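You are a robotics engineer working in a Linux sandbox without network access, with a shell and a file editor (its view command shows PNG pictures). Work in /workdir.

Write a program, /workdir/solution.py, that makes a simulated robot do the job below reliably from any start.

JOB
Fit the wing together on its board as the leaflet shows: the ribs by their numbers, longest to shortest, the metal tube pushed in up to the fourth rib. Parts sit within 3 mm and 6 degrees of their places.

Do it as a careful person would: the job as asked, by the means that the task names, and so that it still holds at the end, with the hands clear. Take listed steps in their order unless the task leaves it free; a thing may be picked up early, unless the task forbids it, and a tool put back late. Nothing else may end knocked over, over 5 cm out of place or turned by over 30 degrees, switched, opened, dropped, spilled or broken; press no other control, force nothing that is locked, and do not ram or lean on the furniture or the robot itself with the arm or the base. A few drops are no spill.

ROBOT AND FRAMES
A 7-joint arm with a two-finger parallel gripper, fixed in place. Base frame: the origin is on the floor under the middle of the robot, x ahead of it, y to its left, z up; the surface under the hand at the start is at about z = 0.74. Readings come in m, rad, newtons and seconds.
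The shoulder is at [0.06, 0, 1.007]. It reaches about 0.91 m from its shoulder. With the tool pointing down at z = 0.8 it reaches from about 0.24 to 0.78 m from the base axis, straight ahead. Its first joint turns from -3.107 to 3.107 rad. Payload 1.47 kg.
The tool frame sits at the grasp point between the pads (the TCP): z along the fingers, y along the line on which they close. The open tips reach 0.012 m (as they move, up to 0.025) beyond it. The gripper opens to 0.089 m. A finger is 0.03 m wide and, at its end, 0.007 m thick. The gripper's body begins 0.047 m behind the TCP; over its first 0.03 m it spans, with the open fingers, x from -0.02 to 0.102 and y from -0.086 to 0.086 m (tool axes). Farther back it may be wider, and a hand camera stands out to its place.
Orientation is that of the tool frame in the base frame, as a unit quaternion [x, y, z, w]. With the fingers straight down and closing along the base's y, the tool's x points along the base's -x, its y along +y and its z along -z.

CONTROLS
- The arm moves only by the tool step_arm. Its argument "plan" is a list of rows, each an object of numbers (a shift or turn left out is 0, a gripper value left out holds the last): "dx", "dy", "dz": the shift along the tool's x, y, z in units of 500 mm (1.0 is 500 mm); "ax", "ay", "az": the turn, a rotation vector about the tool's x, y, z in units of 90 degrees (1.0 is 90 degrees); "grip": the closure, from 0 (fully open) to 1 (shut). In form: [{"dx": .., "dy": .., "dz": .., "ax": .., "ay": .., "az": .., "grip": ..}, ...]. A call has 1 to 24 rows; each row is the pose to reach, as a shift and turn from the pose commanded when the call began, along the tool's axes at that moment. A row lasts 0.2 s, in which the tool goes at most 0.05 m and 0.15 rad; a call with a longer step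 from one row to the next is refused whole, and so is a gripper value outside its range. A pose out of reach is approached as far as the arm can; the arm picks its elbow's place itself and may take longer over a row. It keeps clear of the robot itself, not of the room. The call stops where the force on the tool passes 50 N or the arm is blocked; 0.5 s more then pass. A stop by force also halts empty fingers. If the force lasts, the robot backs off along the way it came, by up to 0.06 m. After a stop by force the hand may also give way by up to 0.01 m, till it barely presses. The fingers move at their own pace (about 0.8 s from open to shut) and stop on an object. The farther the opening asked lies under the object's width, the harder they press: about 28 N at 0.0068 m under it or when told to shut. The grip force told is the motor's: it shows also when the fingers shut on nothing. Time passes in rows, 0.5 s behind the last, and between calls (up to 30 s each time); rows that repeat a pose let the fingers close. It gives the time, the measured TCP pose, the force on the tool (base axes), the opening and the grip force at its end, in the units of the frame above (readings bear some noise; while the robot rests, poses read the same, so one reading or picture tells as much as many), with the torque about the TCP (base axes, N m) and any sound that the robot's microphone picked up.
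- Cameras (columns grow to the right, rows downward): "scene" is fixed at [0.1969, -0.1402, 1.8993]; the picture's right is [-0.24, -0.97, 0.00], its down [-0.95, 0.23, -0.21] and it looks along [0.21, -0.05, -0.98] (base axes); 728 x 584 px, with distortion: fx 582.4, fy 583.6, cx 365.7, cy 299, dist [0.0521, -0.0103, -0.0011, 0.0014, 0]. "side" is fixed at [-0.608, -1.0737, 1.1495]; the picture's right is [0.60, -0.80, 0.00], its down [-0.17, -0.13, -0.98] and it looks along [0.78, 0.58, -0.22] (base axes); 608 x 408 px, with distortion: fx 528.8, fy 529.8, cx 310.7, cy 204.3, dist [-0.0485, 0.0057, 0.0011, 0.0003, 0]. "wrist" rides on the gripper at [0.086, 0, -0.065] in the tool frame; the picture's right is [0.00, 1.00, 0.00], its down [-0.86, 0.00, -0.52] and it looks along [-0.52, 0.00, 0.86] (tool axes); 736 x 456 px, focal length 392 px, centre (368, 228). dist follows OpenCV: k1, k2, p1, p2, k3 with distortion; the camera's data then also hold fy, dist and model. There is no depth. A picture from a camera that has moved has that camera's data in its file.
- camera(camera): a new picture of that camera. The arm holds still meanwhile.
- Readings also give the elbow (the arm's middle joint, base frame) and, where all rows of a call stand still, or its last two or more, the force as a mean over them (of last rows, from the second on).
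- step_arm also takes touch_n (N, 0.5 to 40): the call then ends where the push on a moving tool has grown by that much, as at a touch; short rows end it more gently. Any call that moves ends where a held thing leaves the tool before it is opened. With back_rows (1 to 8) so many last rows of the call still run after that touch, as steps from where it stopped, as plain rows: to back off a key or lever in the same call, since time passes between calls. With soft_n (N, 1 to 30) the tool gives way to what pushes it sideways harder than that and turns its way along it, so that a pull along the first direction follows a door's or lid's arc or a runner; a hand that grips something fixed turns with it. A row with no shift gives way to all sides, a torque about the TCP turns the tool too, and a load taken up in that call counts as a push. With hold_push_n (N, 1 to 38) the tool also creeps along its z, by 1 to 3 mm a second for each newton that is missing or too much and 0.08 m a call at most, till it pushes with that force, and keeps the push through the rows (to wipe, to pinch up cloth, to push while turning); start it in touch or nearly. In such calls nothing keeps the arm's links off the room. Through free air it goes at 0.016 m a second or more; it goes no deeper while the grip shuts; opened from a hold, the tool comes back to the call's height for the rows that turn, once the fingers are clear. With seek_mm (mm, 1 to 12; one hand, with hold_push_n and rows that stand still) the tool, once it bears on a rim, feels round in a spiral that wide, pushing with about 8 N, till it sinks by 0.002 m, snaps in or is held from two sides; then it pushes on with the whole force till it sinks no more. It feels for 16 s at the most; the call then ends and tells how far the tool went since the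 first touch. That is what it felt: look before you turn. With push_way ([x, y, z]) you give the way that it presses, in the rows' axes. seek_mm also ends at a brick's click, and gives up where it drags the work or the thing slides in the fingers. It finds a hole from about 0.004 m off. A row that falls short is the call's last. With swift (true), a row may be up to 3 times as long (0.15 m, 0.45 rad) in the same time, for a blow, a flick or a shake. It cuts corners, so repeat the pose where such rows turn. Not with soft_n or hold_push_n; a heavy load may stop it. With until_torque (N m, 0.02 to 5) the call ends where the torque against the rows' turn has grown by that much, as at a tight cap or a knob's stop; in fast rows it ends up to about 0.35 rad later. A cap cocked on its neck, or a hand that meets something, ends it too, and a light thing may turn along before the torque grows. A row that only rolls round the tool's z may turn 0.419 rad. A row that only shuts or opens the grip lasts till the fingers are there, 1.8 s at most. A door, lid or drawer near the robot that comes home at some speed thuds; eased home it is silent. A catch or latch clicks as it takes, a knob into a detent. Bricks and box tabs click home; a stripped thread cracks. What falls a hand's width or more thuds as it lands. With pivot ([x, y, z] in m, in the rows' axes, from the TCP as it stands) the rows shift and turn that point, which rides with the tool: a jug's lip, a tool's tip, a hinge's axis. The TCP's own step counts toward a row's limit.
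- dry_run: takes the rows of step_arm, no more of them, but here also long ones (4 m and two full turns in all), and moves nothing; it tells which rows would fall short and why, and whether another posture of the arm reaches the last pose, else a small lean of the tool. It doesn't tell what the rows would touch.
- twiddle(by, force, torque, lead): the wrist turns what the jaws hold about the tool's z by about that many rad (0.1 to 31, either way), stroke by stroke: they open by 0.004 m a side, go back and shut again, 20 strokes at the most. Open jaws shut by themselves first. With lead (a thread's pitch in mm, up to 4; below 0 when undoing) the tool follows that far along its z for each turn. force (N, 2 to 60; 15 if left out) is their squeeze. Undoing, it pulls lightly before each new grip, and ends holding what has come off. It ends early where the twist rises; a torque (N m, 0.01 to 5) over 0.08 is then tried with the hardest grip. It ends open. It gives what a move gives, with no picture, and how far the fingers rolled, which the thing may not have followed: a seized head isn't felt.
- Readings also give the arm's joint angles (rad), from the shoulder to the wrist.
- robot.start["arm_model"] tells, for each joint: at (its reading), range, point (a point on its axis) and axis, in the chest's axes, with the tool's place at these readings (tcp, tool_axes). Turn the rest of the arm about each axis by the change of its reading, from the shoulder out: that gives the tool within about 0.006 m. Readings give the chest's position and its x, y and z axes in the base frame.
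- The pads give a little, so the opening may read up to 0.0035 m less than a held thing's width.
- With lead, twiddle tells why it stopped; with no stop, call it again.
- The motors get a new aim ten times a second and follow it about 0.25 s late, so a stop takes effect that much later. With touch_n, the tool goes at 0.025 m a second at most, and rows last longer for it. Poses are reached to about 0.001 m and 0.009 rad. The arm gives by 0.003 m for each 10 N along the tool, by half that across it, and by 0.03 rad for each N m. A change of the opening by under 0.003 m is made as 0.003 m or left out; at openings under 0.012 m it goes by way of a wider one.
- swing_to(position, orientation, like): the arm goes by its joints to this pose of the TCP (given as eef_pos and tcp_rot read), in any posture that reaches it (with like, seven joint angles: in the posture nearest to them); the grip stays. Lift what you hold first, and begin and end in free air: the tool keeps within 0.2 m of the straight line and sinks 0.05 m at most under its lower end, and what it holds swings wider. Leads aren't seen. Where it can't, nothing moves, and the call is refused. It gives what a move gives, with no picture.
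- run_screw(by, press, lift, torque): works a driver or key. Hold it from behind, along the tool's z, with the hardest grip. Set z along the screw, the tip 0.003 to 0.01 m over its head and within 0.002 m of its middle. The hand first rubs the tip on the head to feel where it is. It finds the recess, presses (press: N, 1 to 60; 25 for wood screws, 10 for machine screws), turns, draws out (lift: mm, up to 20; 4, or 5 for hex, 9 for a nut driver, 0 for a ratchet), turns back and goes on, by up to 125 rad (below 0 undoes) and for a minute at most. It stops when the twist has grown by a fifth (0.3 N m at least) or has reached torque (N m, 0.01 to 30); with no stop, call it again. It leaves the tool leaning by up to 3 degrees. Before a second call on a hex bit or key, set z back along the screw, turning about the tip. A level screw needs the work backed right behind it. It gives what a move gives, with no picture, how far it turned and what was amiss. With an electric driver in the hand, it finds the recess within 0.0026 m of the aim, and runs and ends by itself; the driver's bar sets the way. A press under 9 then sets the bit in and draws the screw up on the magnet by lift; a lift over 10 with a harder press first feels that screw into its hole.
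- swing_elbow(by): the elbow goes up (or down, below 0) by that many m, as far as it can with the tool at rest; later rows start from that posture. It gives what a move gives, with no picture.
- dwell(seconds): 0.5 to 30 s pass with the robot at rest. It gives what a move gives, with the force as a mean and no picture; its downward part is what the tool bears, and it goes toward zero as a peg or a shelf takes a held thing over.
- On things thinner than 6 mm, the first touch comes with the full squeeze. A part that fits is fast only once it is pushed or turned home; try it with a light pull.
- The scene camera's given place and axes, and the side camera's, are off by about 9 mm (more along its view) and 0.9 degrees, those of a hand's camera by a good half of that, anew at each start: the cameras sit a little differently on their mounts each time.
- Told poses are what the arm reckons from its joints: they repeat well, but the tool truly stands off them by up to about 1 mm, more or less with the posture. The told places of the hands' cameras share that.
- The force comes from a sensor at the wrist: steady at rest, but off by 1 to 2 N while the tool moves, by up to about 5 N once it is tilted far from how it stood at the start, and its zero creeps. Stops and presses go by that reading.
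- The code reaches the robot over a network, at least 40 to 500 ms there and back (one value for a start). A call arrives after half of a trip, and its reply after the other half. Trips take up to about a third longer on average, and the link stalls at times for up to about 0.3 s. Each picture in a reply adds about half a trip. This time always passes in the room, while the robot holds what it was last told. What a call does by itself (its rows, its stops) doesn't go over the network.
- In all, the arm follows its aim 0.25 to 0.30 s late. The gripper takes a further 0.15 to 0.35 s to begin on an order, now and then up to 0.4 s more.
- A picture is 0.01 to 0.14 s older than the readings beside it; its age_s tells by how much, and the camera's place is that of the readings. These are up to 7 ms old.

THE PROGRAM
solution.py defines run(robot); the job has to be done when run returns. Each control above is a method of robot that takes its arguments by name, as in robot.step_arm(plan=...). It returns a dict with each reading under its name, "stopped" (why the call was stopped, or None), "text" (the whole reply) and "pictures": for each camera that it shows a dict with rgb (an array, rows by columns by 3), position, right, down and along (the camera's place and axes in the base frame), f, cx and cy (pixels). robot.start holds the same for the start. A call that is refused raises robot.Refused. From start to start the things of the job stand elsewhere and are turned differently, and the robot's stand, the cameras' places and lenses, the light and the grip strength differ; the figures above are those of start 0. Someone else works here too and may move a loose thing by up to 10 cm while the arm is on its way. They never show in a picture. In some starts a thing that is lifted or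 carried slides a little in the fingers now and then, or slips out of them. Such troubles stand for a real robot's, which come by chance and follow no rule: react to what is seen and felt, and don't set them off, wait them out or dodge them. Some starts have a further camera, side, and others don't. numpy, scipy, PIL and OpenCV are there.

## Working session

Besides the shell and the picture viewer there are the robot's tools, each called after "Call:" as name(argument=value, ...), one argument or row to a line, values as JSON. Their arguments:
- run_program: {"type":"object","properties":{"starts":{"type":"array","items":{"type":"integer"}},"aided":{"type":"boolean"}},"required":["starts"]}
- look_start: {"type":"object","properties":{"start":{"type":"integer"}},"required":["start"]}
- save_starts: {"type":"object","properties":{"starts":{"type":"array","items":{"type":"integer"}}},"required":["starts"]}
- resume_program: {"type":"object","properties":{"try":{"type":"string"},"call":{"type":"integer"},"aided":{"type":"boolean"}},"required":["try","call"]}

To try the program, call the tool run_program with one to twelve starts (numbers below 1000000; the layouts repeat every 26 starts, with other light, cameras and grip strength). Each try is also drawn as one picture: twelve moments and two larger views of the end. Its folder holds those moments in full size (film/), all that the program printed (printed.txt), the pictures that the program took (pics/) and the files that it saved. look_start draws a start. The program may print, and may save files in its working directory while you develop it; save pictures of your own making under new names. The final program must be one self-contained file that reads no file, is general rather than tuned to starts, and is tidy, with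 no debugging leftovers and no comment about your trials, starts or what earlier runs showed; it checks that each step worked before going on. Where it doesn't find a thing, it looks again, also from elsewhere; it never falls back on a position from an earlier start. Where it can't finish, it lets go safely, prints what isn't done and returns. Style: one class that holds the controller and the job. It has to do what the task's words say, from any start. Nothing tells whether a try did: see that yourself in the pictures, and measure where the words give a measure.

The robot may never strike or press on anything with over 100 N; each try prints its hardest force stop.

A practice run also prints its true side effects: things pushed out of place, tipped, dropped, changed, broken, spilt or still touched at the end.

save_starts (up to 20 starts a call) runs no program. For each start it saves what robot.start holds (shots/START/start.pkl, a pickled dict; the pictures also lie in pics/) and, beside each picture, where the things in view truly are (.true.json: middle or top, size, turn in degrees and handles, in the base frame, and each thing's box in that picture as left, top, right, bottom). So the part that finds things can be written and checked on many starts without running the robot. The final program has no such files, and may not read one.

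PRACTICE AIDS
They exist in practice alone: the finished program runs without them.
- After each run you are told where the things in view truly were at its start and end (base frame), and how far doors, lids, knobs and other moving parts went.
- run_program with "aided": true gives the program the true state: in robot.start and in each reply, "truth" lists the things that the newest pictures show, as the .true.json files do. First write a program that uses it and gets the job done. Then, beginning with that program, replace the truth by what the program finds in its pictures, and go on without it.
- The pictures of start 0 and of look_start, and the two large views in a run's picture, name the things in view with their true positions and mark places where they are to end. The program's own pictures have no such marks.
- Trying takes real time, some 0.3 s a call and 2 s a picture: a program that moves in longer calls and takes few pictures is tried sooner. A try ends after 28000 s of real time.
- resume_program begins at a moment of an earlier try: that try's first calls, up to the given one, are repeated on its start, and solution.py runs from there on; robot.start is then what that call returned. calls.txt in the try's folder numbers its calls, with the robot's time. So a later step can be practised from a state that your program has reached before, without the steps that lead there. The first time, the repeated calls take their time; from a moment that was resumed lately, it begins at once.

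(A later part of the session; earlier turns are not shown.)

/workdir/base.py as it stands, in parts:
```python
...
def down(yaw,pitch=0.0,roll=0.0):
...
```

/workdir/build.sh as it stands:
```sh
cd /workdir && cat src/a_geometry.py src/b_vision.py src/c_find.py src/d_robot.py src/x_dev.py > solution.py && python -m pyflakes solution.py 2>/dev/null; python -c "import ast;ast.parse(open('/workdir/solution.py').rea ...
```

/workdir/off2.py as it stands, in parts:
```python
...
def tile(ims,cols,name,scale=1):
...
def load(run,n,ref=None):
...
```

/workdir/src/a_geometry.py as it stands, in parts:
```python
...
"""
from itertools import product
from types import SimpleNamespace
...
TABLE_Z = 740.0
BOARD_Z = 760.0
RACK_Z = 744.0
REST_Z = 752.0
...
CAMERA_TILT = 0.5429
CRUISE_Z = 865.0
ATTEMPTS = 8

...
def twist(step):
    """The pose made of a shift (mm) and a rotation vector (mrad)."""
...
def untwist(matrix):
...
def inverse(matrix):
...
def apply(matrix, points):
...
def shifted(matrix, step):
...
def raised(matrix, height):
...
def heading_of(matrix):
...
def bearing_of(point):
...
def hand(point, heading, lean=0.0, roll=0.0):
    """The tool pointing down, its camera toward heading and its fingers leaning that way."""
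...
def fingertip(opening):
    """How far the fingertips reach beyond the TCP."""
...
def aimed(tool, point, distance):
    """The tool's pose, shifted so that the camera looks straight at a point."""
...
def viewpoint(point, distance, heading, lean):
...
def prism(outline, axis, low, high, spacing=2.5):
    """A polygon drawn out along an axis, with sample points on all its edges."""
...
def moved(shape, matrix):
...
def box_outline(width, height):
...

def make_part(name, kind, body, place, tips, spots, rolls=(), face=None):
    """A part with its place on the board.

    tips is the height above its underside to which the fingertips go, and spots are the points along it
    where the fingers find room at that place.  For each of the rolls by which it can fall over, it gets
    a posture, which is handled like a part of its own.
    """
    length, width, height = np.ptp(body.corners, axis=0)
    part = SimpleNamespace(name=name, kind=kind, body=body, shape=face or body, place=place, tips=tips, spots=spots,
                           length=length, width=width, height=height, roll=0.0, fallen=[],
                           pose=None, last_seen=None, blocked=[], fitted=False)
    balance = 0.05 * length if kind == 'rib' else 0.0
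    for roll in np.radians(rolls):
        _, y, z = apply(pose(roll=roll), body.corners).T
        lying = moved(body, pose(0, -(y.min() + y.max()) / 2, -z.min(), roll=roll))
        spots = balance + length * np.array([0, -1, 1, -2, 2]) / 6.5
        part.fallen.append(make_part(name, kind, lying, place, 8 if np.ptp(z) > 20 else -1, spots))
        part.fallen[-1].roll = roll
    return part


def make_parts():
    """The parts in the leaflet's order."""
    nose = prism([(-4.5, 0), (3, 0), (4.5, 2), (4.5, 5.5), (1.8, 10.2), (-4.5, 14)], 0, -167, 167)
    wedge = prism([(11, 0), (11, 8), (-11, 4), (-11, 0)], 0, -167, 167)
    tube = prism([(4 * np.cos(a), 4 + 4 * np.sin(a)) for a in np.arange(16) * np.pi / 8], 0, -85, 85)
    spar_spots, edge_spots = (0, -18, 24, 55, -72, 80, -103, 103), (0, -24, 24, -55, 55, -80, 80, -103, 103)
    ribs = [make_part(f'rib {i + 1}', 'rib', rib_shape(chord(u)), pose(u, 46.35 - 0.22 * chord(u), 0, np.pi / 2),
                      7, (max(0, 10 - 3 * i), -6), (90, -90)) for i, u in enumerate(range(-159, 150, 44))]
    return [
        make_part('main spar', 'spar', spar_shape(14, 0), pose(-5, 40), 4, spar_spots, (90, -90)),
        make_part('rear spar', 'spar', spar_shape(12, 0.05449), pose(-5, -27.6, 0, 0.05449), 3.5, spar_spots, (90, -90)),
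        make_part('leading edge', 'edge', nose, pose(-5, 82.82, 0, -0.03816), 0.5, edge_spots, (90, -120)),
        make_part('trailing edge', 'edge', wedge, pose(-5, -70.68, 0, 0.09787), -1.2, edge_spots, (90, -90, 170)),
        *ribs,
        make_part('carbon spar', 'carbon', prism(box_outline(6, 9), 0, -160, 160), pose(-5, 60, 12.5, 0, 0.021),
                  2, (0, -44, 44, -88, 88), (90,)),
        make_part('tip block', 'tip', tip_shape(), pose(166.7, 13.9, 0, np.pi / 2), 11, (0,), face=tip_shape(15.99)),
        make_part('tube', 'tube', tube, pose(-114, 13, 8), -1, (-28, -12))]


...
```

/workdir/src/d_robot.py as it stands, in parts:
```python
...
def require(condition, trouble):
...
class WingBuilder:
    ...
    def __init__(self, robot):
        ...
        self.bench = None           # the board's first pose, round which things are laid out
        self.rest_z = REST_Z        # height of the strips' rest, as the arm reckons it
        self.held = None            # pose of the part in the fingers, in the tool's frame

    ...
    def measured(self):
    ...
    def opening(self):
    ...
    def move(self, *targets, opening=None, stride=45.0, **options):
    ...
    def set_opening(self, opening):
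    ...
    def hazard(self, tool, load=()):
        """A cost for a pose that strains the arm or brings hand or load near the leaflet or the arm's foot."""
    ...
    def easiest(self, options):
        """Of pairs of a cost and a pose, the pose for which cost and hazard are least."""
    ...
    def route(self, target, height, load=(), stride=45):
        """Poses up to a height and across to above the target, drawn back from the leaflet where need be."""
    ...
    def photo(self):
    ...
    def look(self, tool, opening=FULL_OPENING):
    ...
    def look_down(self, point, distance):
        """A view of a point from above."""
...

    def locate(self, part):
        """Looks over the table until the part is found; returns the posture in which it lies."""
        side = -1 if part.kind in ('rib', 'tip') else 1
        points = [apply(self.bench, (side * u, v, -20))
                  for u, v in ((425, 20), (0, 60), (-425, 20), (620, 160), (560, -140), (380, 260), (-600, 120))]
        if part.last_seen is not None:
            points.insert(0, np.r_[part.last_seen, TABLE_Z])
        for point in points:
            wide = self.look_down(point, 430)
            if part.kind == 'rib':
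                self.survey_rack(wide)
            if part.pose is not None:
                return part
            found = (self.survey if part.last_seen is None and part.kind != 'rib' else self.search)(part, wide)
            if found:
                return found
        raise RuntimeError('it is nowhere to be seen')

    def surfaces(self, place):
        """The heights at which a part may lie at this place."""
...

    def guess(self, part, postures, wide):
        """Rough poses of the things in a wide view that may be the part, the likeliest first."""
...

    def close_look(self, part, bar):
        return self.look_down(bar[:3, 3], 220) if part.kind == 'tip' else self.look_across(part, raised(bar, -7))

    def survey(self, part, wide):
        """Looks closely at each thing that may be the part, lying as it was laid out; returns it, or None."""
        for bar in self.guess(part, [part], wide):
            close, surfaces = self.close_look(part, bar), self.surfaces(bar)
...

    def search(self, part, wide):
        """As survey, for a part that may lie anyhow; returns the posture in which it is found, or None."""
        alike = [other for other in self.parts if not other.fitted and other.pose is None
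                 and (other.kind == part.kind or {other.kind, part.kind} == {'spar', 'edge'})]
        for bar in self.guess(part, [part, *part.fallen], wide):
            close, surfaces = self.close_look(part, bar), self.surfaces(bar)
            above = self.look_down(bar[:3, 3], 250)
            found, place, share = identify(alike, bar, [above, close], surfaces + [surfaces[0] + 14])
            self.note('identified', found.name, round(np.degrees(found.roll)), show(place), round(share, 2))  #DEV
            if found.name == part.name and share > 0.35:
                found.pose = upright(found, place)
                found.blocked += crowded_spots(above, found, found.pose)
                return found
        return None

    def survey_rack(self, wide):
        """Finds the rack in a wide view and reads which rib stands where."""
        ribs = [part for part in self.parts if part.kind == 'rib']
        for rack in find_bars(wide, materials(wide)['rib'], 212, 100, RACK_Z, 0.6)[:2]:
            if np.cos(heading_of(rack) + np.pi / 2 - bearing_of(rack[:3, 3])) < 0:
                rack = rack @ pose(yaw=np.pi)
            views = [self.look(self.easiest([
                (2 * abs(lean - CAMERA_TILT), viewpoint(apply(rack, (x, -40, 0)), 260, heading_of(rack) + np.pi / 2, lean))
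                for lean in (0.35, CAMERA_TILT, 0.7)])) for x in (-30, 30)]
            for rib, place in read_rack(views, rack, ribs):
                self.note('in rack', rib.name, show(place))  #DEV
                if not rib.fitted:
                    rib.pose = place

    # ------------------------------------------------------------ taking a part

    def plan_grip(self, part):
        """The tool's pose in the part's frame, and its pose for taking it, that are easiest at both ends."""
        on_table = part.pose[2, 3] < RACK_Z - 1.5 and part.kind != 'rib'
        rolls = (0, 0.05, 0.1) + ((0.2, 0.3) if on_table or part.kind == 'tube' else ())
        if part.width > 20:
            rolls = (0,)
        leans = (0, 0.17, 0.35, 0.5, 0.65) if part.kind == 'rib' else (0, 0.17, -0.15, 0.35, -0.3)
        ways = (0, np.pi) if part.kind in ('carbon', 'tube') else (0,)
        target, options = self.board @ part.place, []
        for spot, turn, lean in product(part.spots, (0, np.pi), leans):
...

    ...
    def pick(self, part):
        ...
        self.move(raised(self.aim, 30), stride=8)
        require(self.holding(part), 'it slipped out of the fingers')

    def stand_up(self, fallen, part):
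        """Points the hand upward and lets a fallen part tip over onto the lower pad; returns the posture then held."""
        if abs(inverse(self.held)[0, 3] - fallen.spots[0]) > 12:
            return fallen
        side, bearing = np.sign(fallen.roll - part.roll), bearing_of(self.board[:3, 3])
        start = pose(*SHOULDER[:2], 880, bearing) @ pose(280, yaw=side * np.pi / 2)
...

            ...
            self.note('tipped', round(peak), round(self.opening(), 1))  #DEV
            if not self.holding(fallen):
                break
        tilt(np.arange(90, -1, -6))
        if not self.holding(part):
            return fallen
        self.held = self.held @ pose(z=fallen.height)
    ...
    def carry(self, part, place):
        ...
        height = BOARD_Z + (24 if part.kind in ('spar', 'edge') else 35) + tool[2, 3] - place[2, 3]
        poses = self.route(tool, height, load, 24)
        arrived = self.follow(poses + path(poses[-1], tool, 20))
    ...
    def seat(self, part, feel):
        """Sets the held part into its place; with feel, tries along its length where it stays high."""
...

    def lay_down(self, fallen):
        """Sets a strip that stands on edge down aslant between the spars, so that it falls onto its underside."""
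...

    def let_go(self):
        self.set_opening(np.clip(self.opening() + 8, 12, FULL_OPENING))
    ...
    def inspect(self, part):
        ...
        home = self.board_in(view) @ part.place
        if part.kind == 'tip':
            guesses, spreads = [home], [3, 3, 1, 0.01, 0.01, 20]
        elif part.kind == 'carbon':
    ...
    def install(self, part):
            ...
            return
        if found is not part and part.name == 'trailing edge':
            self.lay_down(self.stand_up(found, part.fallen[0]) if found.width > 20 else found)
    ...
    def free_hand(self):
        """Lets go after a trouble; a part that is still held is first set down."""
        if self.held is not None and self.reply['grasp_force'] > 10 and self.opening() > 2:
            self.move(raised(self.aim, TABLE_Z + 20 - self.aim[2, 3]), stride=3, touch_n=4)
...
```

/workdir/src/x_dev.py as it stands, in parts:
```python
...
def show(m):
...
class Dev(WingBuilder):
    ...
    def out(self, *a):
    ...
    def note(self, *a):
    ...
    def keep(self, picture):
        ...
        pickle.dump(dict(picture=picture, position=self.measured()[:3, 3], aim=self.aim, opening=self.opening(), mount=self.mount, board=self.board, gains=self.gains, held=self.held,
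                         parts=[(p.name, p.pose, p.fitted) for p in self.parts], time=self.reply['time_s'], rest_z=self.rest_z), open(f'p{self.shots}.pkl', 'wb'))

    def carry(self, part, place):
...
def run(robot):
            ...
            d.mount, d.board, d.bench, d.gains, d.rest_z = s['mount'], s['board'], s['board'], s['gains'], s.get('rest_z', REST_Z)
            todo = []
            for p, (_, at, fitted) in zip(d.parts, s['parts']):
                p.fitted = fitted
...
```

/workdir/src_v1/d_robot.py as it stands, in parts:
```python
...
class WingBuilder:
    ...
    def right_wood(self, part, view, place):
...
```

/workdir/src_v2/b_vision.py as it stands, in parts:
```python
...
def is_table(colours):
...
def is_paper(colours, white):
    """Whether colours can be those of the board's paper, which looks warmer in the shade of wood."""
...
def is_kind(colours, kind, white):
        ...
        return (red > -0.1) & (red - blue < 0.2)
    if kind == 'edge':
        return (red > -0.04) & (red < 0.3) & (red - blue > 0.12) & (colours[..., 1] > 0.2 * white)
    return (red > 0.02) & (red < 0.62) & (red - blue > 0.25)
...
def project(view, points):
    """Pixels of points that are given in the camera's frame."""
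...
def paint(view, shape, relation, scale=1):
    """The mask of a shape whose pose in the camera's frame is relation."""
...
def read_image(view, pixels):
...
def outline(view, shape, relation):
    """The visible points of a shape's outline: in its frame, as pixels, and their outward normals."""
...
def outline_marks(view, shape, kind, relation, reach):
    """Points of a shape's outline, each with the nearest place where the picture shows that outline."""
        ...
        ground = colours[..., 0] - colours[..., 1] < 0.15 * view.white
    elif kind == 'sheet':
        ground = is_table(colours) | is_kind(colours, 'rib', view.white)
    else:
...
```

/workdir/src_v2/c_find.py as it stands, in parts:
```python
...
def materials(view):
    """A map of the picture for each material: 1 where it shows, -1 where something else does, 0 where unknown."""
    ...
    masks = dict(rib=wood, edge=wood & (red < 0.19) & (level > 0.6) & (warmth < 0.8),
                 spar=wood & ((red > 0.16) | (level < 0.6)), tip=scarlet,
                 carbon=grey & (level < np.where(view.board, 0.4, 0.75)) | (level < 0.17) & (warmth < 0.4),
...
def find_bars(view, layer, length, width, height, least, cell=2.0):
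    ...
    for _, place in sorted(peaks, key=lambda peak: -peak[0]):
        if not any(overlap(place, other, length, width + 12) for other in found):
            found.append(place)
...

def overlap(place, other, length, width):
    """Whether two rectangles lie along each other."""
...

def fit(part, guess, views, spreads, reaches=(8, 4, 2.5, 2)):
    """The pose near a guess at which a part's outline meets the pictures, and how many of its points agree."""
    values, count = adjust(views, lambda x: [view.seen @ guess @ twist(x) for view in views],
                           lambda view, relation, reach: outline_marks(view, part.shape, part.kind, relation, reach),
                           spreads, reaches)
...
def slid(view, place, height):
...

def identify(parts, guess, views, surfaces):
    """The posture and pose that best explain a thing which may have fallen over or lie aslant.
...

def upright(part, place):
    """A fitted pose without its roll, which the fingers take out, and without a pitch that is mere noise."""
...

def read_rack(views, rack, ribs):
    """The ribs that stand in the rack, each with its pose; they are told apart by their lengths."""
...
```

```bash
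cd /workdir && cp -r src src_v3 && python - <<'E'
import re
def sub(path, old, new, count=1):
    s=open(path).read()
    assert s.count(old)>=1, (path, old[:60])
    assert count!=1 or s.count(old)==1, (path, 'many', old[:60])
    open(path,'w').write(s.replace(old,new))
def between(path, start, end, new):
    s=open(path).read()
    i=s.index(start); j=s.index(end,i+1) if end else len(s)
    open(path,'w').write(s[:i]+new+s[j:])
A,B,C,D=('src/'+n+'.py' for n in ('a_geometry','b_vision','c_find','d_robot'))
sub(A,"ATTEMPTS = 8","ATTEMPTS = 10")
between(A,"def make_part(","def make_parts(",'''def make_part(name, kind, body, place, tips, spots, rolls=(), face=None):
    """A part with its place on the board.

    tips is the height above its underside to which the fingertips go, spots are the points along it where
    the fingers find room at that place, and rolls are the angles by which it can fall over.
    """
    length, width, height = np.ptp(body.corners, axis=0)
    part = SimpleNamespace(name=name, kind=kind, material=kind, body=body, shape=face or body, place=place,
                           length=length, width=width, height=height, roll=0.0, offset=np.eye(4),
                           tips=tips, spots={spot: abs(spot - spots[0]) / 150 for spot in spots}, crowding={},
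                           balance=0.05 * length * (kind == 'rib'), crosswise=False,
                           pose=None, last_seen=None, blocked=[], fitted=False)
    part.fallen = [posture_of(part, roll) for roll in np.radians(rolls)]
    return part


def resting(body, roll):
    """The pose that rolls a body and lays it centred on the plane z = 0."""
    _, y, z = apply(pose(roll=roll), body.corners).T
    return pose(0, -(y.min() + y.max()) / 2, -z.min(), roll=roll)


def posture_of(part, roll):
    """A part that has rolled by an angle, as a part of its own; its place is where it can be laid down."""
    posture = copy(part)
    posture.roll, posture.offset, posture.tips = roll, resting(part.body, roll), None
    posture.body = posture.shape = moved(part.body, posture.offset)
    _, posture.width, posture.height = np.ptp(posture.body.corners, axis=0)
    steps = np.arange(-part.length / 2 - 5, part.length / 2 + 5, 1.0)
    posture.spots = {spot: abs(spot - part.balance) / 100 + 2 * (abs(spot - part.balance) > 9)
                     for spot in steps[np.round(steps - part.balance) % (8 if part.kind == 'rib' else 24) == 0]}
    if part.kind == 'spar':
        posture.material = 'rib'
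    elif part.kind == 'rib' and roll:
        side, (u, v, _) = 2 * np.sign(roll), part.place[:3, 3]
        posture.shape = moved(prism(part.body.faces[0][:, ::2], 1, side - 0.01, side + 0.01), posture.offset)
        posture.material, posture.place = 'face', pose(np.clip(u + 8, -140, 146), v, 13, np.pi / 2)
    elif part.kind != 'rib':
        posture.crosswise, posture.place = True, pose(-5, -7, 12.6, -np.pi / 2, 0.0296)
        posture.spots = {135: 0, -135: 0, 150: 0.3, -150: 0.3, 0: 4}
    return posture


def section(part, spot):
    """The middle and the width of a part where the fingers close on it, and the height that their tips go to."""
    x, y, z = part.body.samples[:, 0].T
    near = abs(x - spot) < 15
    y, z = y[near], z[near]
    tips = max(z.min() - 1, z.max() - 14) if part.tips is None else part.tips
    return (y.min() + y.max()) / 2, np.ptp(y), tips


''')
sub(A,"edge_spots, (90, -90, 170))","edge_spots, (90, -90))")
sub(A,"from itertools import product","from copy import copy\nfrom itertools import product")

sub(B,"""    if kind == 'edge':
        return""","""    if kind == 'face':
        return (red > 0) & (red < 0.26) & (red - blue > 0.25) & (colours[..., 1] > 0.45 * white)
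    if kind == 'edge':
        return""")
sub(B,"""    elif kind == 'sheet':
        ground""","""    elif kind == 'face':
        ground = ~body
    elif kind == 'sheet':
        ground""")

sub(C,"""                 spar=wood & ((red > 0.16) | (level < 0.6)), tip=scarlet,""","""                 spar=wood & ((red > 0.16) | (level < 0.6)), face=wood & (red < 0.26) & (level > 0.5), tip=scarlet,""")
sub(C,"outline_marks(view, part.shape, part.kind, relation, reach)","outline_marks(view, part.shape, part.material, relation, reach)")
between(C,"def identify(","def upright(",'''def roll_of(place):
    return np.arctan2(place[2, 1], place[2, 2])


def identify(parts, guess, views, surfaces):
    """The posture and pose that best explain a thing which may have fallen over or lie aslant.

    Also returns the share of its outline that the pictures bear out.
    """
    options = []
    for posture, surface, turn in product([p for part in parts for p in (part, *part.fallen)], surfaces, (0, np.pi)):
        place = raised(slid(views[0], guess, surface + posture.height / 2), -posture.height / 2) @ pose(yaw=turn)
        roll = 200 if posture.material == 'face' else 5
        place, count = fit(posture, place, views, [4, 3, 4, roll, 40, 20], (14, 14, 8, 4, 2.5, 2))
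        options.append((count * (abs(roll_of(place)) < 1.15), posture, place))
    count, posture, place = max(options, key=lambda option: option[0])
    return posture, place, count / max(1, sum(len(outline(view, posture.shape, view.seen @ place)[0]) for view in views))


def crowding(view, part, place, board):
    """For each spot along a part, the share of the room for the fingers that something else takes up."""
    shares = {}
    for spot in part.spots:
        middle, width, _ = section(part, spot)
        points = apply(place, [(spot + x, middle + side * (width / 2 + y), 0)
                               for x in range(-16, 17, 4) for y in (4, 7, 10, 14) for side in (-1, 1)])
        colours = read_image(view, project(view, apply(view.seen, points))[None])[0]
        u, v, z = apply(inverse(board), points).T
        beside_board = (abs(u) < 214) & (abs(v) < 121.5) & (z < -3)
        shares[spot] = 1 - ((is_table(colours) | is_paper(colours, view.white)) & ~beside_board).mean()
    return shares


''')
between(C,"def read_rack(",None,'''def fit_rack(views, guess):
    """The rack's pose, and for each view a map of the wood that shows beyond its floor."""
    floor = SimpleNamespace(material='rib', shape=prism(box_outline(100, 4), 0, -106, 106))
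    rack, _ = fit(floor, raised(guess, TABLE_Z - guess[2, 3]), views, [4, 4, 0.01, 0.01, 0.01, 30], (12, 6, 3, 2))
    return rack, [materials(view)['rib'] * (paint(view, floor.shape, view.seen @ rack) == 0) for view in views]


def read_rack(views, layers, rack, ribs):
    """The ribs that stand in the rack, each with its pose; they are told apart by their lengths."""
    scores, places = np.zeros((2, 8, len(ribs))), {}
    for way, slot_number, number in np.ndindex(scores.shape):
        guess = rack @ pose(26 * slot_number - 91, 0, RACK_Z - TABLE_Z, (way - 0.5) * np.pi)
        place, _ = fit(ribs[number], guess, views, [2, 1, 0.01, 0.01, 0.01, 8], (6, 2.5))
        places[way, slot_number, number] = place
        scores[way, slot_number, number] = sum(cover(view, layer, ribs[number].shape, place)
                                               for view, layer in zip(views, layers))
    scores[scores.max(2).sum(1).argmax()] += 40
    found = []
    for slot_number in range(8):
        way, number = np.unravel_index(scores[:, slot_number].argmax(), (2, len(ribs)))
        if scores[way, slot_number, number] > 150:
            found.append((ribs[number], places[way, slot_number, number]))
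    return found


def find_stray(views, layers, rack, rib, others):
    """The pose of a rib that stands anywhere in the rack among the others, or None."""
    layers = [layer * ~np.any([cv2.dilate(paint(view, other.shape, view.seen @ other.pose), np.ones((5, 5), np.uint8))
                               for other in others] + [0 * layer], 0) for view, layer in zip(views, layers)]
    steps = np.array(list(product(np.arange(-108, 109, 1.5), range(-54, 55, 3), [0]))) @ rack[:3, :3].T
    options = []
    for yaw in np.radians([-96, -93, -90, -87, -84, 84, 87, 90, 93, 96]):
        place = rack @ pose(z=RACK_Z - TABLE_Z, yaw=yaw)
        points = apply(place, rib.shape.samples[::4, 0] * [0.98, 0, 0.9] + [0, 0, 1]) + steps[:, None]
        scores = 0
        for view, layer in zip(views, layers):
            pixels = project(view, apply(view.seen, points)).astype(np.float32)
            scores += cv2.remap(layer, pixels[..., 0], pixels[..., 1], cv2.INTER_LINEAR).mean(1)
        options.append((scores.max(), shifted(place, steps[scores.argmax()])))
    score, place = max(options, key=lambda option: option[0])
    print('stray', round(float(score), 2))  #DEV
    return fit(rib, place, views, [3, 2, 1, 0.01, 10, 20], (6, 3, 2))[0] if score > 0.12 else None
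''')

between(D,"    def locate(","    def surfaces(",'''    def locate(self, part):
        """Looks over the table until the part is found; returns the posture in which it lies."""
        side = -1 if part.kind in ('rib', 'tip') else 1
        points = [apply(self.bench, (side * u, v, -20))
                  for u, v in ((425, 20), (0, 60), (-425, 20), (620, 160), (560, -140), (380, 260), (-600, 120))]
        if part.last_seen is None:
            ways = [self.survey_rack, self.search] if part.kind == 'rib' else [self.survey]
        else:
            points.insert(0, np.r_[part.last_seen, TABLE_Z])
            ways = [self.search, self.survey_rack] if part.kind == 'rib' else [self.search]
        for point in points:
            wide = self.look_down(point, 430)
            for way in ways:
                found = way(part, wide)
                if found:
                    return found
        raise RuntimeError('it is nowhere to be seen')

''')
between(D,"    def guess(","    def close_look(",'''    def guess(self, postures, wide):
        """Rough poses of the things in a wide view that may be a part in one of these postures, the likeliest first."""
        layers, bars, guesses = materials(wide), [], []
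        taken = [(self.board @ other.place, other.length, 14) for other in self.parts if other.fitted]
        for material, length, width in sorted({(posture.material, *bar_size(posture)) for posture in postures}):
            racked = [(self.rack, 230, 60)] if material == 'rib' and length < 200 and self.rack is not None else []
            bars += [bar for bar in find_bars(wide, layers[material], length, width, 756, 0.35)[:8] if not any(
                overlap(bar, length, *other) for other in taken + racked + [(other, length, 14) for other in bars])]
        for bar in bars:
            scores = []
            for posture in postures:
                place, _ = fit(posture, raised(bar, -3 - posture.height / 2), [wide], [6, 4, 3, 0.1, 15, 20])
                score = likeness(wide, layers[posture.material], posture.shape, place)
                scores.append(score + (score > 0.4 and right_wood(posture, wide, place)))
            if max(scores) > 0.4:
                guesses.append((max(scores), bar))
        self.note('guesses', [(round(float(score), 2), bar[:2, 3].round()) for score, bar in guesses])  #DEV
        return [bar for _, bar in sorted(guesses, key=lambda guess: -guess[0])]

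''')
sub(D,"self.guess(part, [part], wide)","self.guess([part], wide)")
between(D,"    def search(","    # ------------------------------------------------------------ taking",'''    def search(self, part, wide):
        """As survey, for a part that may lie anyhow; returns the posture in which it is found, or None."""
        alike = [other for other in self.parts if not other.fitted and other.pose is None
                 and (other.kind == part.kind or {other.kind, part.kind} == {'spar', 'edge'})]
        for bar in self.guess([part, *part.fallen], wide):
            close, surfaces = self.close_look(part, bar), self.surfaces(bar)
            above = self.look_down(bar[:3, 3], 250)
            found, place, share = identify(alike, bar, [above, close], surfaces + [surfaces[0] + 14])
            self.note('identified', found.name, round(np.degrees(found.roll)), show(place), round(share, 2))  #DEV
            if found.name == part.name and share > 0.4:
                found = as_gripped(part, found, place)
                found.crowding = crowding(above, found, found.pose, self.board)
                return found
        return None

    def survey_rack(self, part, wide):
        """Finds the rack in a wide view and reads which rib stands where; returns the posture of this one, or None."""
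        ribs = [rib for rib in self.parts if rib.kind == 'rib']
        for rack in find_bars(wide, materials(wide)['rib'], 212, 100, RACK_Z, 0.6)[:1]:
            if np.cos(heading_of(rack) + np.pi / 2 - bearing_of(rack[:3, 3])) < 0:
                rack = rack @ pose(yaw=np.pi)
            views = [self.look(self.easiest([
                (2 * abs(lean - CAMERA_TILT), viewpoint(apply(rack, (x, -40, 0)), 260, heading_of(rack) + np.pi / 2, lean))
                for lean in (0.35, CAMERA_TILT, 0.7)])) for x in (-30, 30)]
            rack, layers = fit_rack(views, rack)
            if self.rack is None:
                for rib, place in read_rack(views, layers, rack, ribs):
                    self.note('in rack', rib.name, show(place))  #DEV
                    rib.pose, self.rack = place, rack
                return part if part.pose is not None else None
            others = [rib for rib in ribs if rib.pose is not None]
            for rib in others:
                rib.pose = rack @ inverse(self.rack) @ rib.pose
            self.rack, place = rack, find_stray(views, layers, rack, part, others)
            if place is not None:
                gap = min([abs(apply(inverse(place), rib.pose[:3, 3])[1]) for rib in others] + [26])
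                shift = apply(inverse(rack), place[:3, 3])[1]
                self.note('stray', show(place), round(gap, 1), round(shift, 1))  #DEV
                found = part if gap > 17 and abs(shift) < 25 and len(part.blocked) < 2 else posture_of(part, 0.0)
                found.pose = upright(found, place)
                found.crowding = {} if found is part else crowding(views[0], found, found.pose, self.board)
                return found
        return None

''')
sub(D,"        self.rest_z = REST_Z ","        self.rack = None            # the pose of the ribs' rack\n        self.rest_z = REST_Z ")
between(C,"def overlap(","def fit(",'''def overlap(place, length, other, other_length, reach):
    """Whether a bar lies along another one, within a reach to either side."""
    x, y, _ = apply(inverse(other) @ place, np.outer(np.linspace(-0.5, 0.5, 9), (length, 0, 0))).T
    return ((abs(x) < other_length / 2) & (abs(y) < reach)).mean() > 0.3


def bar_size(part):
    """The rectangle that a part fills when seen from above."""
    if part.kind == 'tip':
        return 104, 24
    if part.material == 'face':
        return part.length, 12
    return part.length, 22 if part.width > 20 else min(part.width, 6)


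''')
sub(C,"overlap(place, other, length, width + 12)","overlap(place, length, other, length, width + 12)")
sub(C,"def fit_rack(",'''def as_gripped(part, posture, place):
    """The posture, with its pose, that the fingers will hold when they close on a part that lies so."""
    if abs(roll_of(place)) > 0.25:
        roll = posture.roll + roll_of(place)
    elif posture.roll < -2 and place[2, 3] > BOARD_Z + 8:
        roll = -np.pi / 2
    else:
        posture.pose = upright(posture, place)
        return posture
    held = posture_of(part, roll)
    held.pose = place @ posture.offset @ inverse(held.offset)
    return held


def fit_rack(''')

between(D,"    def plan_grip(","    def stand_up(",'''    def goal(self, part, spot):
        """Where a part is to go; a strip that is laid crosswise gets the end with the fingers toward the robot."""
        return self.board @ part.place @ pose(yaw=np.pi * (part.crosswise and spot < 0))

    def plan_grip(self, part):
        """The tool's pose in the part's frame, its pose for taking it, and the width that it closes on."""
        on_table = part.pose[2, 3] < RACK_Z - 1.5 and part.kind != 'rib'
        rolls = (0, 0.05, 0.1) + ((0.2, 0.3) if on_table or part.kind == 'tube' else ())
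        if part.width > 20:
            rolls = (0,)
        leans = (0, 0.17, 0.35, 0.5, 0.65) if part.kind == 'rib' else (0, 0.17, -0.15, 0.35, -0.3)
        ways = (0, np.pi) if part.kind in ('carbon', 'tube') else (0,)
        options = []
        for spot, turn, lean in product(part.spots, (0, np.pi), leans):
            middle, width, tips = section(part, spot)
            corner = 15 * abs(np.sin(lean))
            tips = max(tips, corner - 3) if part.kind == 'tube' else tips + corner - (corner > 5) * (tips > 3) * 2
            grip = hand((spot, middle, tips), turn, lean) @ pose(z=-fingertip(width))
            cost = part.spots[spot] + 4 * abs(lean) + (lean < 0) + self.hazard(self.goal(part, spot) @ grip)
            cost += 1.5 * (part.kind == 'rib' and turn > 0) + 0.5 * (40 < abs(spot) < 86 and not on_table)
            for way, roll, sign in product(ways, rolls, (1, -1)):
                place = part.pose @ pose(yaw=way)
                tool = place @ pose(z=max(tips, 0) + 3 * roll) @ pose(roll=sign * roll) @ pose(z=-max(tips, 0)) @ grip
                room = 15 * part.crowding.get(-spot if way else spot, 0)
                room += 3 * sum(np.linalg.norm(tool[:2, 3] - point) < 16 for point in part.blocked)
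                options.append((cost + 12 * roll + room + self.hazard(tool), grip, tool, place, width))
        cost, grip, tool, part.pose, width = min(options, key=lambda option: option[0])
        self.note('grip', round(cost, 2), show(grip), show(tool), round(width, 1))  #DEV
        return grip, inverse(part.pose) @ tool, width

    def holding(self, width=None):
        """Whether the fingers hold something, or something of this width."""
        return (self.reply['grasp_force'] > 10 and self.opening() > 2.5
                and (width is None or -3 < self.opening() - width < 1.5))

    def pick(self, part):
        """Checks the part's pose from just above it, grips it and lifts it."""
        grip, reach, width = self.plan_grip(part)
        point = apply(part.pose, (0 if part.kind == 'rib' else grip[0, 3], 0, part.height))
        view = self.look(aimed(part.pose @ reach, point, 160), width + (8 if part.roll else 10))
        ends = 3 if part.kind in ('rib', 'tip') else 0.01
        place, count = fit(part, part.pose, [view], [ends, 3, ends / 2, 0.01, 0.01, 20])
        self.note('hover', untwist(inverse(part.pose) @ place).round(1), count)  #DEV
        part.pose = None
        require(count >= 15, 'it is no longer where it was seen')
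        tool = place @ reach
        require(self.move(place @ pose(z=28) @ reach), 'the hand did not get to it')
        self.move(tool, stride=4, touch_n=5)
        short = self.measured()[2, 3] - tool[2, 3]
        if short < 3:
            self.set_opening(0)
        if short >= 3 or not self.holding(None if part.roll else width):
            part.blocked.append(tool[:2, 3])
            raise RuntimeError('the fingers did not get round it')
        slip = untwist(reach @ inverse(self.measured()) @ place)
        self.held = inverse(grip) @ twist(slip * [1, 0, 1, 0, 1, 0])
        self.move(raised(self.aim, 30), stride=8)
        require(self.holding(), 'it slipped out of the fingers')

''')
sub(D,"""        if abs(inverse(self.held)[0, 3] - fallen.spots[0]) > 12:
            return fallen
        side, bearing = np.sign(fallen.roll - part.roll), bearing_of(self.board[:3, 3])""","""        if abs(inverse(self.held)[0, 3] - part.balance) > 12 or fallen not in part.fallen or not self.holding(fallen.width):
            return fallen
        side, bearing = np.sign(fallen.roll), bearing_of(self.board[:3, 3])""".replace("fallen not in part.fallen","abs(np.sin(fallen.roll)) < 0.99"))
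sub(D,"            if not self.holding(fallen):","            if not self.holding(fallen.width):")
sub(D,"""        if not self.holding(part):
            return fallen""","""        if not self.holding(part.width):
            return fallen""")
s=open(D).read().replace("require(self.holding(part),","require(self.holding(),"); open(D,'w').write(s)
sub(D,"poses = self.route(tool, height, load, 24)","poses = self.route(tool, height, load, 30)")
between(D,"    def lay_down(","    def let_go(",'''    def turn_over(self, fallen):
        """Lays a fallen strip across the spars, its held end rolled so far that it tips onto its underside."""
        spot = inverse(self.held)[0, 3]
        level = self.goal(fallen, spot)
        place = level @ resting(fallen.body, -TIPPING * np.sign(fallen.roll) * (abs(spot) > 100))
        self.carry(fallen, raised(level, 32))
        require(self.move(raised(place, 26) @ inverse(self.held)), 'the hand did not get to the board')
        self.photo()  #DEV
        self.move(place @ inverse(self.held), stride=2, touch_n=2)
        self.set_opening(self.opening() + 9)
        self.held = None
        self.move(self.aim @ pose(z=-25), stride=4)

''')
sub(A,"ATTEMPTS = 10","TIPPING = 1.134\nATTEMPTS = 10")
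between(D,"        if found is not part and part.name == 'trailing edge':","        if part.kind == 'tip':\n            self.press",'''        if found.crosswise:
            self.turn_over(found)
            raise RuntimeError('it had fallen over and is laid down again')
        held = self.stand_up(found, part) if found.roll else found
        self.seat(held, feel=found is part)
        require(not held.roll, 'it still lies on its side')
''')
sub(D,"if self.held is not None and self.reply['grasp_force'] > 10 and self.opening() > 2:","if self.held is not None and self.holding():")
X='src/x_dev.py'
sub(X,"(), 24)","(), 30)")
sub(X,"rest_z=self.rest_z)","rest_z=self.rest_z, rack=self.rack)")
sub(X,"            todo = []\n","            d.rack = s.get('rack')\n            todo = []\n")
E
sh build.sh; grep -n "holding(" src/d_robot.py
```

```text
363:    def holding(self, width=None):
384:        if short >= 3 or not self.holding(None if part.roll else width):
390:        require(self.holding(), 'it slipped out of the fingers')
394:        if abs(inverse(self.held)[0, 3] - part.balance) > 12 or abs(np.sin(fallen.roll)) < 0.99 or not self.holding(fallen.width):
412:            if not self.holding(fallen.width):
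415:        if not self.holding(part.width):
429:        require(self.holding(), 'it slipped out of the fingers')
435:        require(self.holding(), 'it slipped out of the fingers')
459:            require(self.holding(), 'it slipped out of the fingers')
511:            require(self.holding(), 'it slipped out of the fingers')
579:        if self.held is not None and self.holding():
```

```bash
cd /workdir && python - <<'E'
s=open('src/a_geometry.py').read()
s=s.replace("""    y, z = y[near], z[near]
    tips = max(z.min() - 1, z.max() - 14) if part.tips is None else part.tips
    return (y.min() + y.max()) / 2, np.ptp(y), tips
""","""    y, z = y[near], z[near]
    tips = z.min() - 1 if np.ptp(y) > 10 else max(z.min() - 1, z.max() - 14)
    return (y.min() + y.max()) / 2, np.ptp(y), tips if part.tips is None else part.tips
""")
open('src/a_geometry.py','w').write(s)
E
cat > t27.py <<'E'
from off2 import *
exec(open('src/d_robot.py').read())
def show(m): return f"{m[:3, 3].round(1)} ypr{np.degrees(Rotation.from_matrix(m[:3, :3]).as_euler('ZYX')).round(1)}"
class W(WingBuilder):
    def __init__(s,r):
        s.parts=make_parts(); s.board=s.bench=r['board']; s.rest_z=752; s.rack=None
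        for p,(n,at,f) in zip(s.parts,r['parts']): p.pose,p.fitted=at,f
    def note(s,*a): print('   ',*a)
ims=[]
for s,n,name in ((2,38,'rib 1'),(3,57,'rib 5'),(8,36,'rib 2'),(9,54,'rib 6'),(12,36,'rib 2'),(7,49,'rib 2'),(18,36,'rib 2'),(23,33,'rib 1'),(3,33,'rib 1'),(9,42,'rib 4')):
    run=f'018_start{s}'; wide=load(run,n); views=[load(run,n+1),load(run,n+2)]
    w=W(wide.raw); part=[p for p in w.parts if p.name==name][0]; print(run,n,name); t=time.time()
    rack=find_bars(wide, materials(wide)['rib'], 212, 100, RACK_Z, 0.6)[0]
    if np.cos(heading_of(rack) + np.pi / 2 - bearing_of(rack[:3, 3])) < 0: rack = rack @ pose(yaw=np.pi)
    w.rack,layers=fit_rack(views,rack)
    found=None
    for bar in w.guess([part,*part.fallen],wide):
        su=w.surfaces(bar)
        f,place,share=identify([part],bar,views,su+[su[0]+14]); print('    id',round(np.degrees(f.roll)),show(place),round(share,2))
        if share>0.4:
            found=as_gripped(part,f,place); break
    others=[p for p in w.parts if p.kind=='rib' and p.pose is not None and p is not part]
    st=find_stray(views,layers,w.rack,part,others)
    if st is not None:
        print('    stray',show(st),[round(abs(apply(inverse(st), rib.pose[:3, 3])[1]),1) for rib in others],apply(inverse(w.rack), st[:3, 3]))
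        if not found: found=posture_of(part,0.); found.pose=upright(found,st)
    im=views[1].rgb.copy(); v=views[1]
    if found:
        found.crowding=crowding(v,found,found.pose,w.board); print('    roll',round(np.degrees(found.roll)),{int(k):round(float(x),2) for k,x in found.crowding.items()})
        grip,reach,width=w.plan_grip(found)
        for q in outline(v,found.shape,v.seen@found.pose)[1]: cv2.circle(im,tuple(np.round(q).astype(int)),0,(255,0,0),-1)
        for sd in (1,-1):
            q=project(v,apply(v.seen@found.pose@reach,[(x,sd*(width/2+y),24) for x,y in ((-15,4),(15,4),(15,11),(-15,11))]))
            cv2.polylines(im,[np.round(q).astype(np.int32)],True,(0,0,255))
    ims.append(im[:400,236:736]); print('    t',round(time.time()-t,1))
tile(ims,4,'a',0.8)
E
python t27.py 2>&1 | cut -c1-330
```

```text
018_start2 38 rib 1
    guesses [(1.72, array([140., 593.]))]
    id 0 [139.3 585.  734.4] ypr[61.6 -0.6  0.1] 0.19
stray 0.92
    stray [137.6 594.6 742.7] ypr[-119.4    0.4    0. ] [np.float64(32.5), np.float64(162.6), np.float64(19.6), np.float64(84.5), np.float64(136.6), np.float64(6.5), np.float64(58.6)] [ 69.82 -38.56   2.74]
    roll 0 {-80: 0.92, -72: 1.0, -64: 1.0, -56: 1.0, -48: 1.0, -40: 1.0, -32: 1.0, -24: 1.0, -16: 1.0, -8: 1.0, 0: 0.99, 8: 0.88, 16: 0.74, 24: 0.6, 32: 0.46, 40: 0.38, 48: 0.33, 56: 0.31, 64: 0.28, 72: 0.21, 80: 0.19}
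    grip 7.48 [80.   0.  32.7] ypr[  0.   0. 180.] [ 98.2 524.8 775.4] ypr[-119.4    0.  -180. ] 4.0
    t 3.1
018_start3 57 rib 5
    guesses [(1.98, array([182., 662.]))]
    id 90 [181.8 658.7 751.2] ypr[18.1 -0.6  1.2] 0.91
stray 0.69
    stray [180.8 659.4 743.7] ypr[14.6  0.1 -0. ] [np.float64(93.8), np.float64(35.5), np.float64(16.3)] [30.64  3.92  3.69]
    roll 90 {-65: 0.25, -57: 0.46, -49: 0.68, -41: 0.89, -33: 1.0, -25: 1.0, -17: 1.0, -9: 1.0, -1: 1.0, 7: 1.0, 15: 1.0, 23: 1.0, 31: 0.89, 39: 0.69, 47: 0.47, 55: 0.25, 63: 0.06}
    grip 4.6 [58.8  1.6 26.2] ypr[  0.   -9.7 180. ] [237.2 678.4 777.3] ypr[ 18.1  -9.7 180. ] 20.0
    t 2.9
018_start8 36 rib 2
    guesses [(1.96, array([191., 528.]))]
    id 90 [193.3 526.1 738.5] ypr[46.1  0.2 -0.4] 0.98
stray -0.0
    roll 90 {-80: 0.0, -73: 0.0, -72: 0.01, -65: 0.0, -64: 0.0, -57: 0.0, -56: 0.0, -49: 0.01, -48: 0.0, -41: 0.08, -40: 0.12, -33: 0.12, -32: 0.12, -25: 0.14, -24: 0.14, -17: 0.17, -16: 0.17, -9: 0.26, -8: 0.26, -1: 0.31, 0: 0.31, 7: 0.28, 8: 0.28, 15: 0.29, 16: 0.29, 23: 0.32, 24: 0.31, 31: 0.32, 32: 0.31, 39: 0.33, 40: 0.31, 
    grip 3.06 [-48.    3.9  24. ] ypr[  0.   0. 180.] [157.2 494.3 762.5] ypr[ 46.1   0.  180. ] 17.9
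    t 3.3
018_start9 54 rib 6
    guesses [(1.98, array([ 81., 709.]))]
    id 90 [ 82.2 704.9 750.5] ypr[35.8 -0.8  1.9] 0.99
stray 0.61
    stray [ 76.6 711.6 742.9] ypr[36.1  0.3  0. ] [np.float64(86.2), np.float64(34.1)] [-21.32   7.56   2.87]
    roll 90 {-66: 0.22, -58: 0.44, -50: 0.67, -42: 0.89, -34: 1.0, -26: 1.0, -18: 1.0, -10: 1.0, -2: 1.0, 6: 1.0, 14: 1.0, 22: 1.0, 30: 0.81, 38: 0.6, 46: 0.38, 54: 0.15, 62: 0.0}
    grip 4.8 [53.4  1.7 27.6] ypr[  0.  -20.1 180. ] [124.6 737.5 778.1] ypr[ 35.8 -20.1 180. ] 19.1
    t 3.2
018_start12 36 rib 2
    guesses [(1.97, array([504., 152.]))]
    id 90 [505.  147.6 740.3] ypr[23.3  0.1  0.2] 0.98
stray 1.3
    stray [508.6 160.9 744.1] ypr[-156.6   -0.     0. ] [np.float64(203.4), np.float64(22.5), np.float64(125.8), np.float64(177.5), np.float64(48.3), np.float64(100.0)] [106.76 -59.09   4.14]
    roll 90 {-80: 0.36, -73: 0.33, -72: 0.33, -65: 0.28, -64: 0.28, -57: 0.22, -56: 0.22, -49: 0.17, -48: 0.17, -41: 0.12, -40: 0.12, -33: 0.11, -32: 0.11, -25: 0.06, -24: 0.06, -17: 0.07, -16: 0.06, -9: 0.08, -8: 0.08, -1: 0.14, 0: 0.14, 7: 0.25, 8: 0.25, 15: 0.36, 16: 0.36, 23: 0.42, 24: 0.42, 31: 0.47, 32: 0.47, 39: 0.5, 40: 
    grip 2.16 [ 0.   0.3 23.9] ypr[  0.   0. 180.] [504.9 147.9 764.1] ypr[ 23.3   0.  180. ] 25.1
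    t 3.4
018_start7 49 rib 2
    guesses [(1.93, array([158., 612.]))]
    id -90 [156.9 614.9 750.8] ypr[50.1 -0.5 -0.9] 0.96
stray 0.84
    stray [160.9 609.1 743.7] ypr[49.2 -0.1  0. ] [np.float64(124.8), np.float64(57.1), np.float64(46.8), np.float64(98.8), np.float64(31.2), np.float64(20.9)] [33.65 -2.04  3.74]
    roll -90 {-80: 0.0, -73: 0.01, -72: 0.01, -65: 0.15, -64: 0.17, -57: 0.38, -56: 0.38, -49: 0.6, -48: 0.61, -41: 0.83, -40: 0.85, -33: 1.0, -32: 1.0, -25: 1.0, -24: 1.0, -17: 1.0, -16: 1.0, -9: 1.0, -8: 1.0, -1: 1.0, 0: 1.0, 7: 1.0, 8: 1.0, 15: 1.0, 16: 1.0, 23: 1.0, 24: 1.0, 31: 1.0, 32: 0.92, 39: 0.82, 40: 0.74, 47: 0.62, 4
    grip 3.38 [-80.   -7.8  23.9] ypr[  0.   0. 180.] [111.6 548.5 774.6] ypr[ 50.1   0.  180. ] 10.2
    t 3.0
018_start18 36 rib 2
    guesses []
stray 0.85
    stray [574.8 358.5 744. ] ypr[-173.5   -0.     0. ] [np.float64(129.9), np.float64(52.2), np.float64(51.8), np.float64(103.9), np.float64(26.2), np.float64(25.8)] [ 38.68 -14.18   3.96]
    roll 0 {-80: 0.11, -73: 0.22, -72: 0.33, -65: 0.44, -64: 0.56, -57: 0.67, -56: 0.78, -49: 0.89, -48: 1.0, -41: 1.0, -40: 1.0, -33: 1.0, -32: 1.0, -25: 1.0, -24: 1.0, -17: 1.0, -16: 1.0, -9: 1.0, -8: 1.0, -1: 1.0, 0: 1.0, 7: 1.0, 8: 1.0, 15: 1.0, 16: 1.0, 23: 0.89, 24: 0.79, 31: 0.67, 32: 0.57, 39: 0.44, 40: 0.35, 47: 0.22, 4
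    grip 3.73 [55.   0.  35.9] ypr[  0.   0. 180.] [520.2 352.3 779.9] ypr[-173.5    0.  -180. ] 4.0
    t 2.6
018_start23 33 rib 1
    guesses []
stray 0.85
    stray [133.4 634.4 744.3] ypr[37.3  0.   0. ] [np.float64(62.8), np.float64(67.9), np.float64(115.1), np.float64(10.7), np.float64(41.5), np.float64(88.9), np.float64(36.6)] [-23.68   0.36   4.34]
    roll 0 {-80: 0.03, -72: 0.11, -64: 0.26, -56: 0.49, -48: 0.71, -40: 0.86, -32: 1.0, -24: 1.0, -16: 1.0, -8: 1.0, 0: 1.0, 8: 1.0, 16: 1.0, 24: 1.0, 32: 1.0, 40: 0.89, 48: 0.76, 56: 0.62, 64: 0.43, 72: 0.26, 80: 0.15}
    grip 3.79 [-80.    0.   23.6] ypr[  0.   0. 180.] [ 69.8 585.9 767.9] ypr[ 37.3   0.  180. ] 4.0
    t 2.1
018_start3 33 rib 1
    guesses [(1.87, array([232., 548.]))]
    id 0 [230.  547.8 740.9] ypr[39.2 -0.3 -0.1] 0.6
stray 0.0
    roll 0 {10: 0.5, -6: 0.5}
    grip 7.5 [10.   0.  31.6] ypr[  0.   0. 180.] [237.7 554.1 772.5] ypr[ 39.2   0.  180. ] 4.0
    t 2.7
018_start9 42 rib 4
    guesses [(1.79, array([210., 540.]))]
    id 0 [211.1 541.8 761.7] ypr[38.2  0.8  0. ] 0.7
stray 0.0
    roll 0 {1: 0.5, -6: 0.5}
    grip 7.5 [ 1.   0.  31.6] ypr[  0.   0. 180.] [212.  542.6 793.2] ypr[ 38.2   0.  180. ] 4.0
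    t 2.7
```

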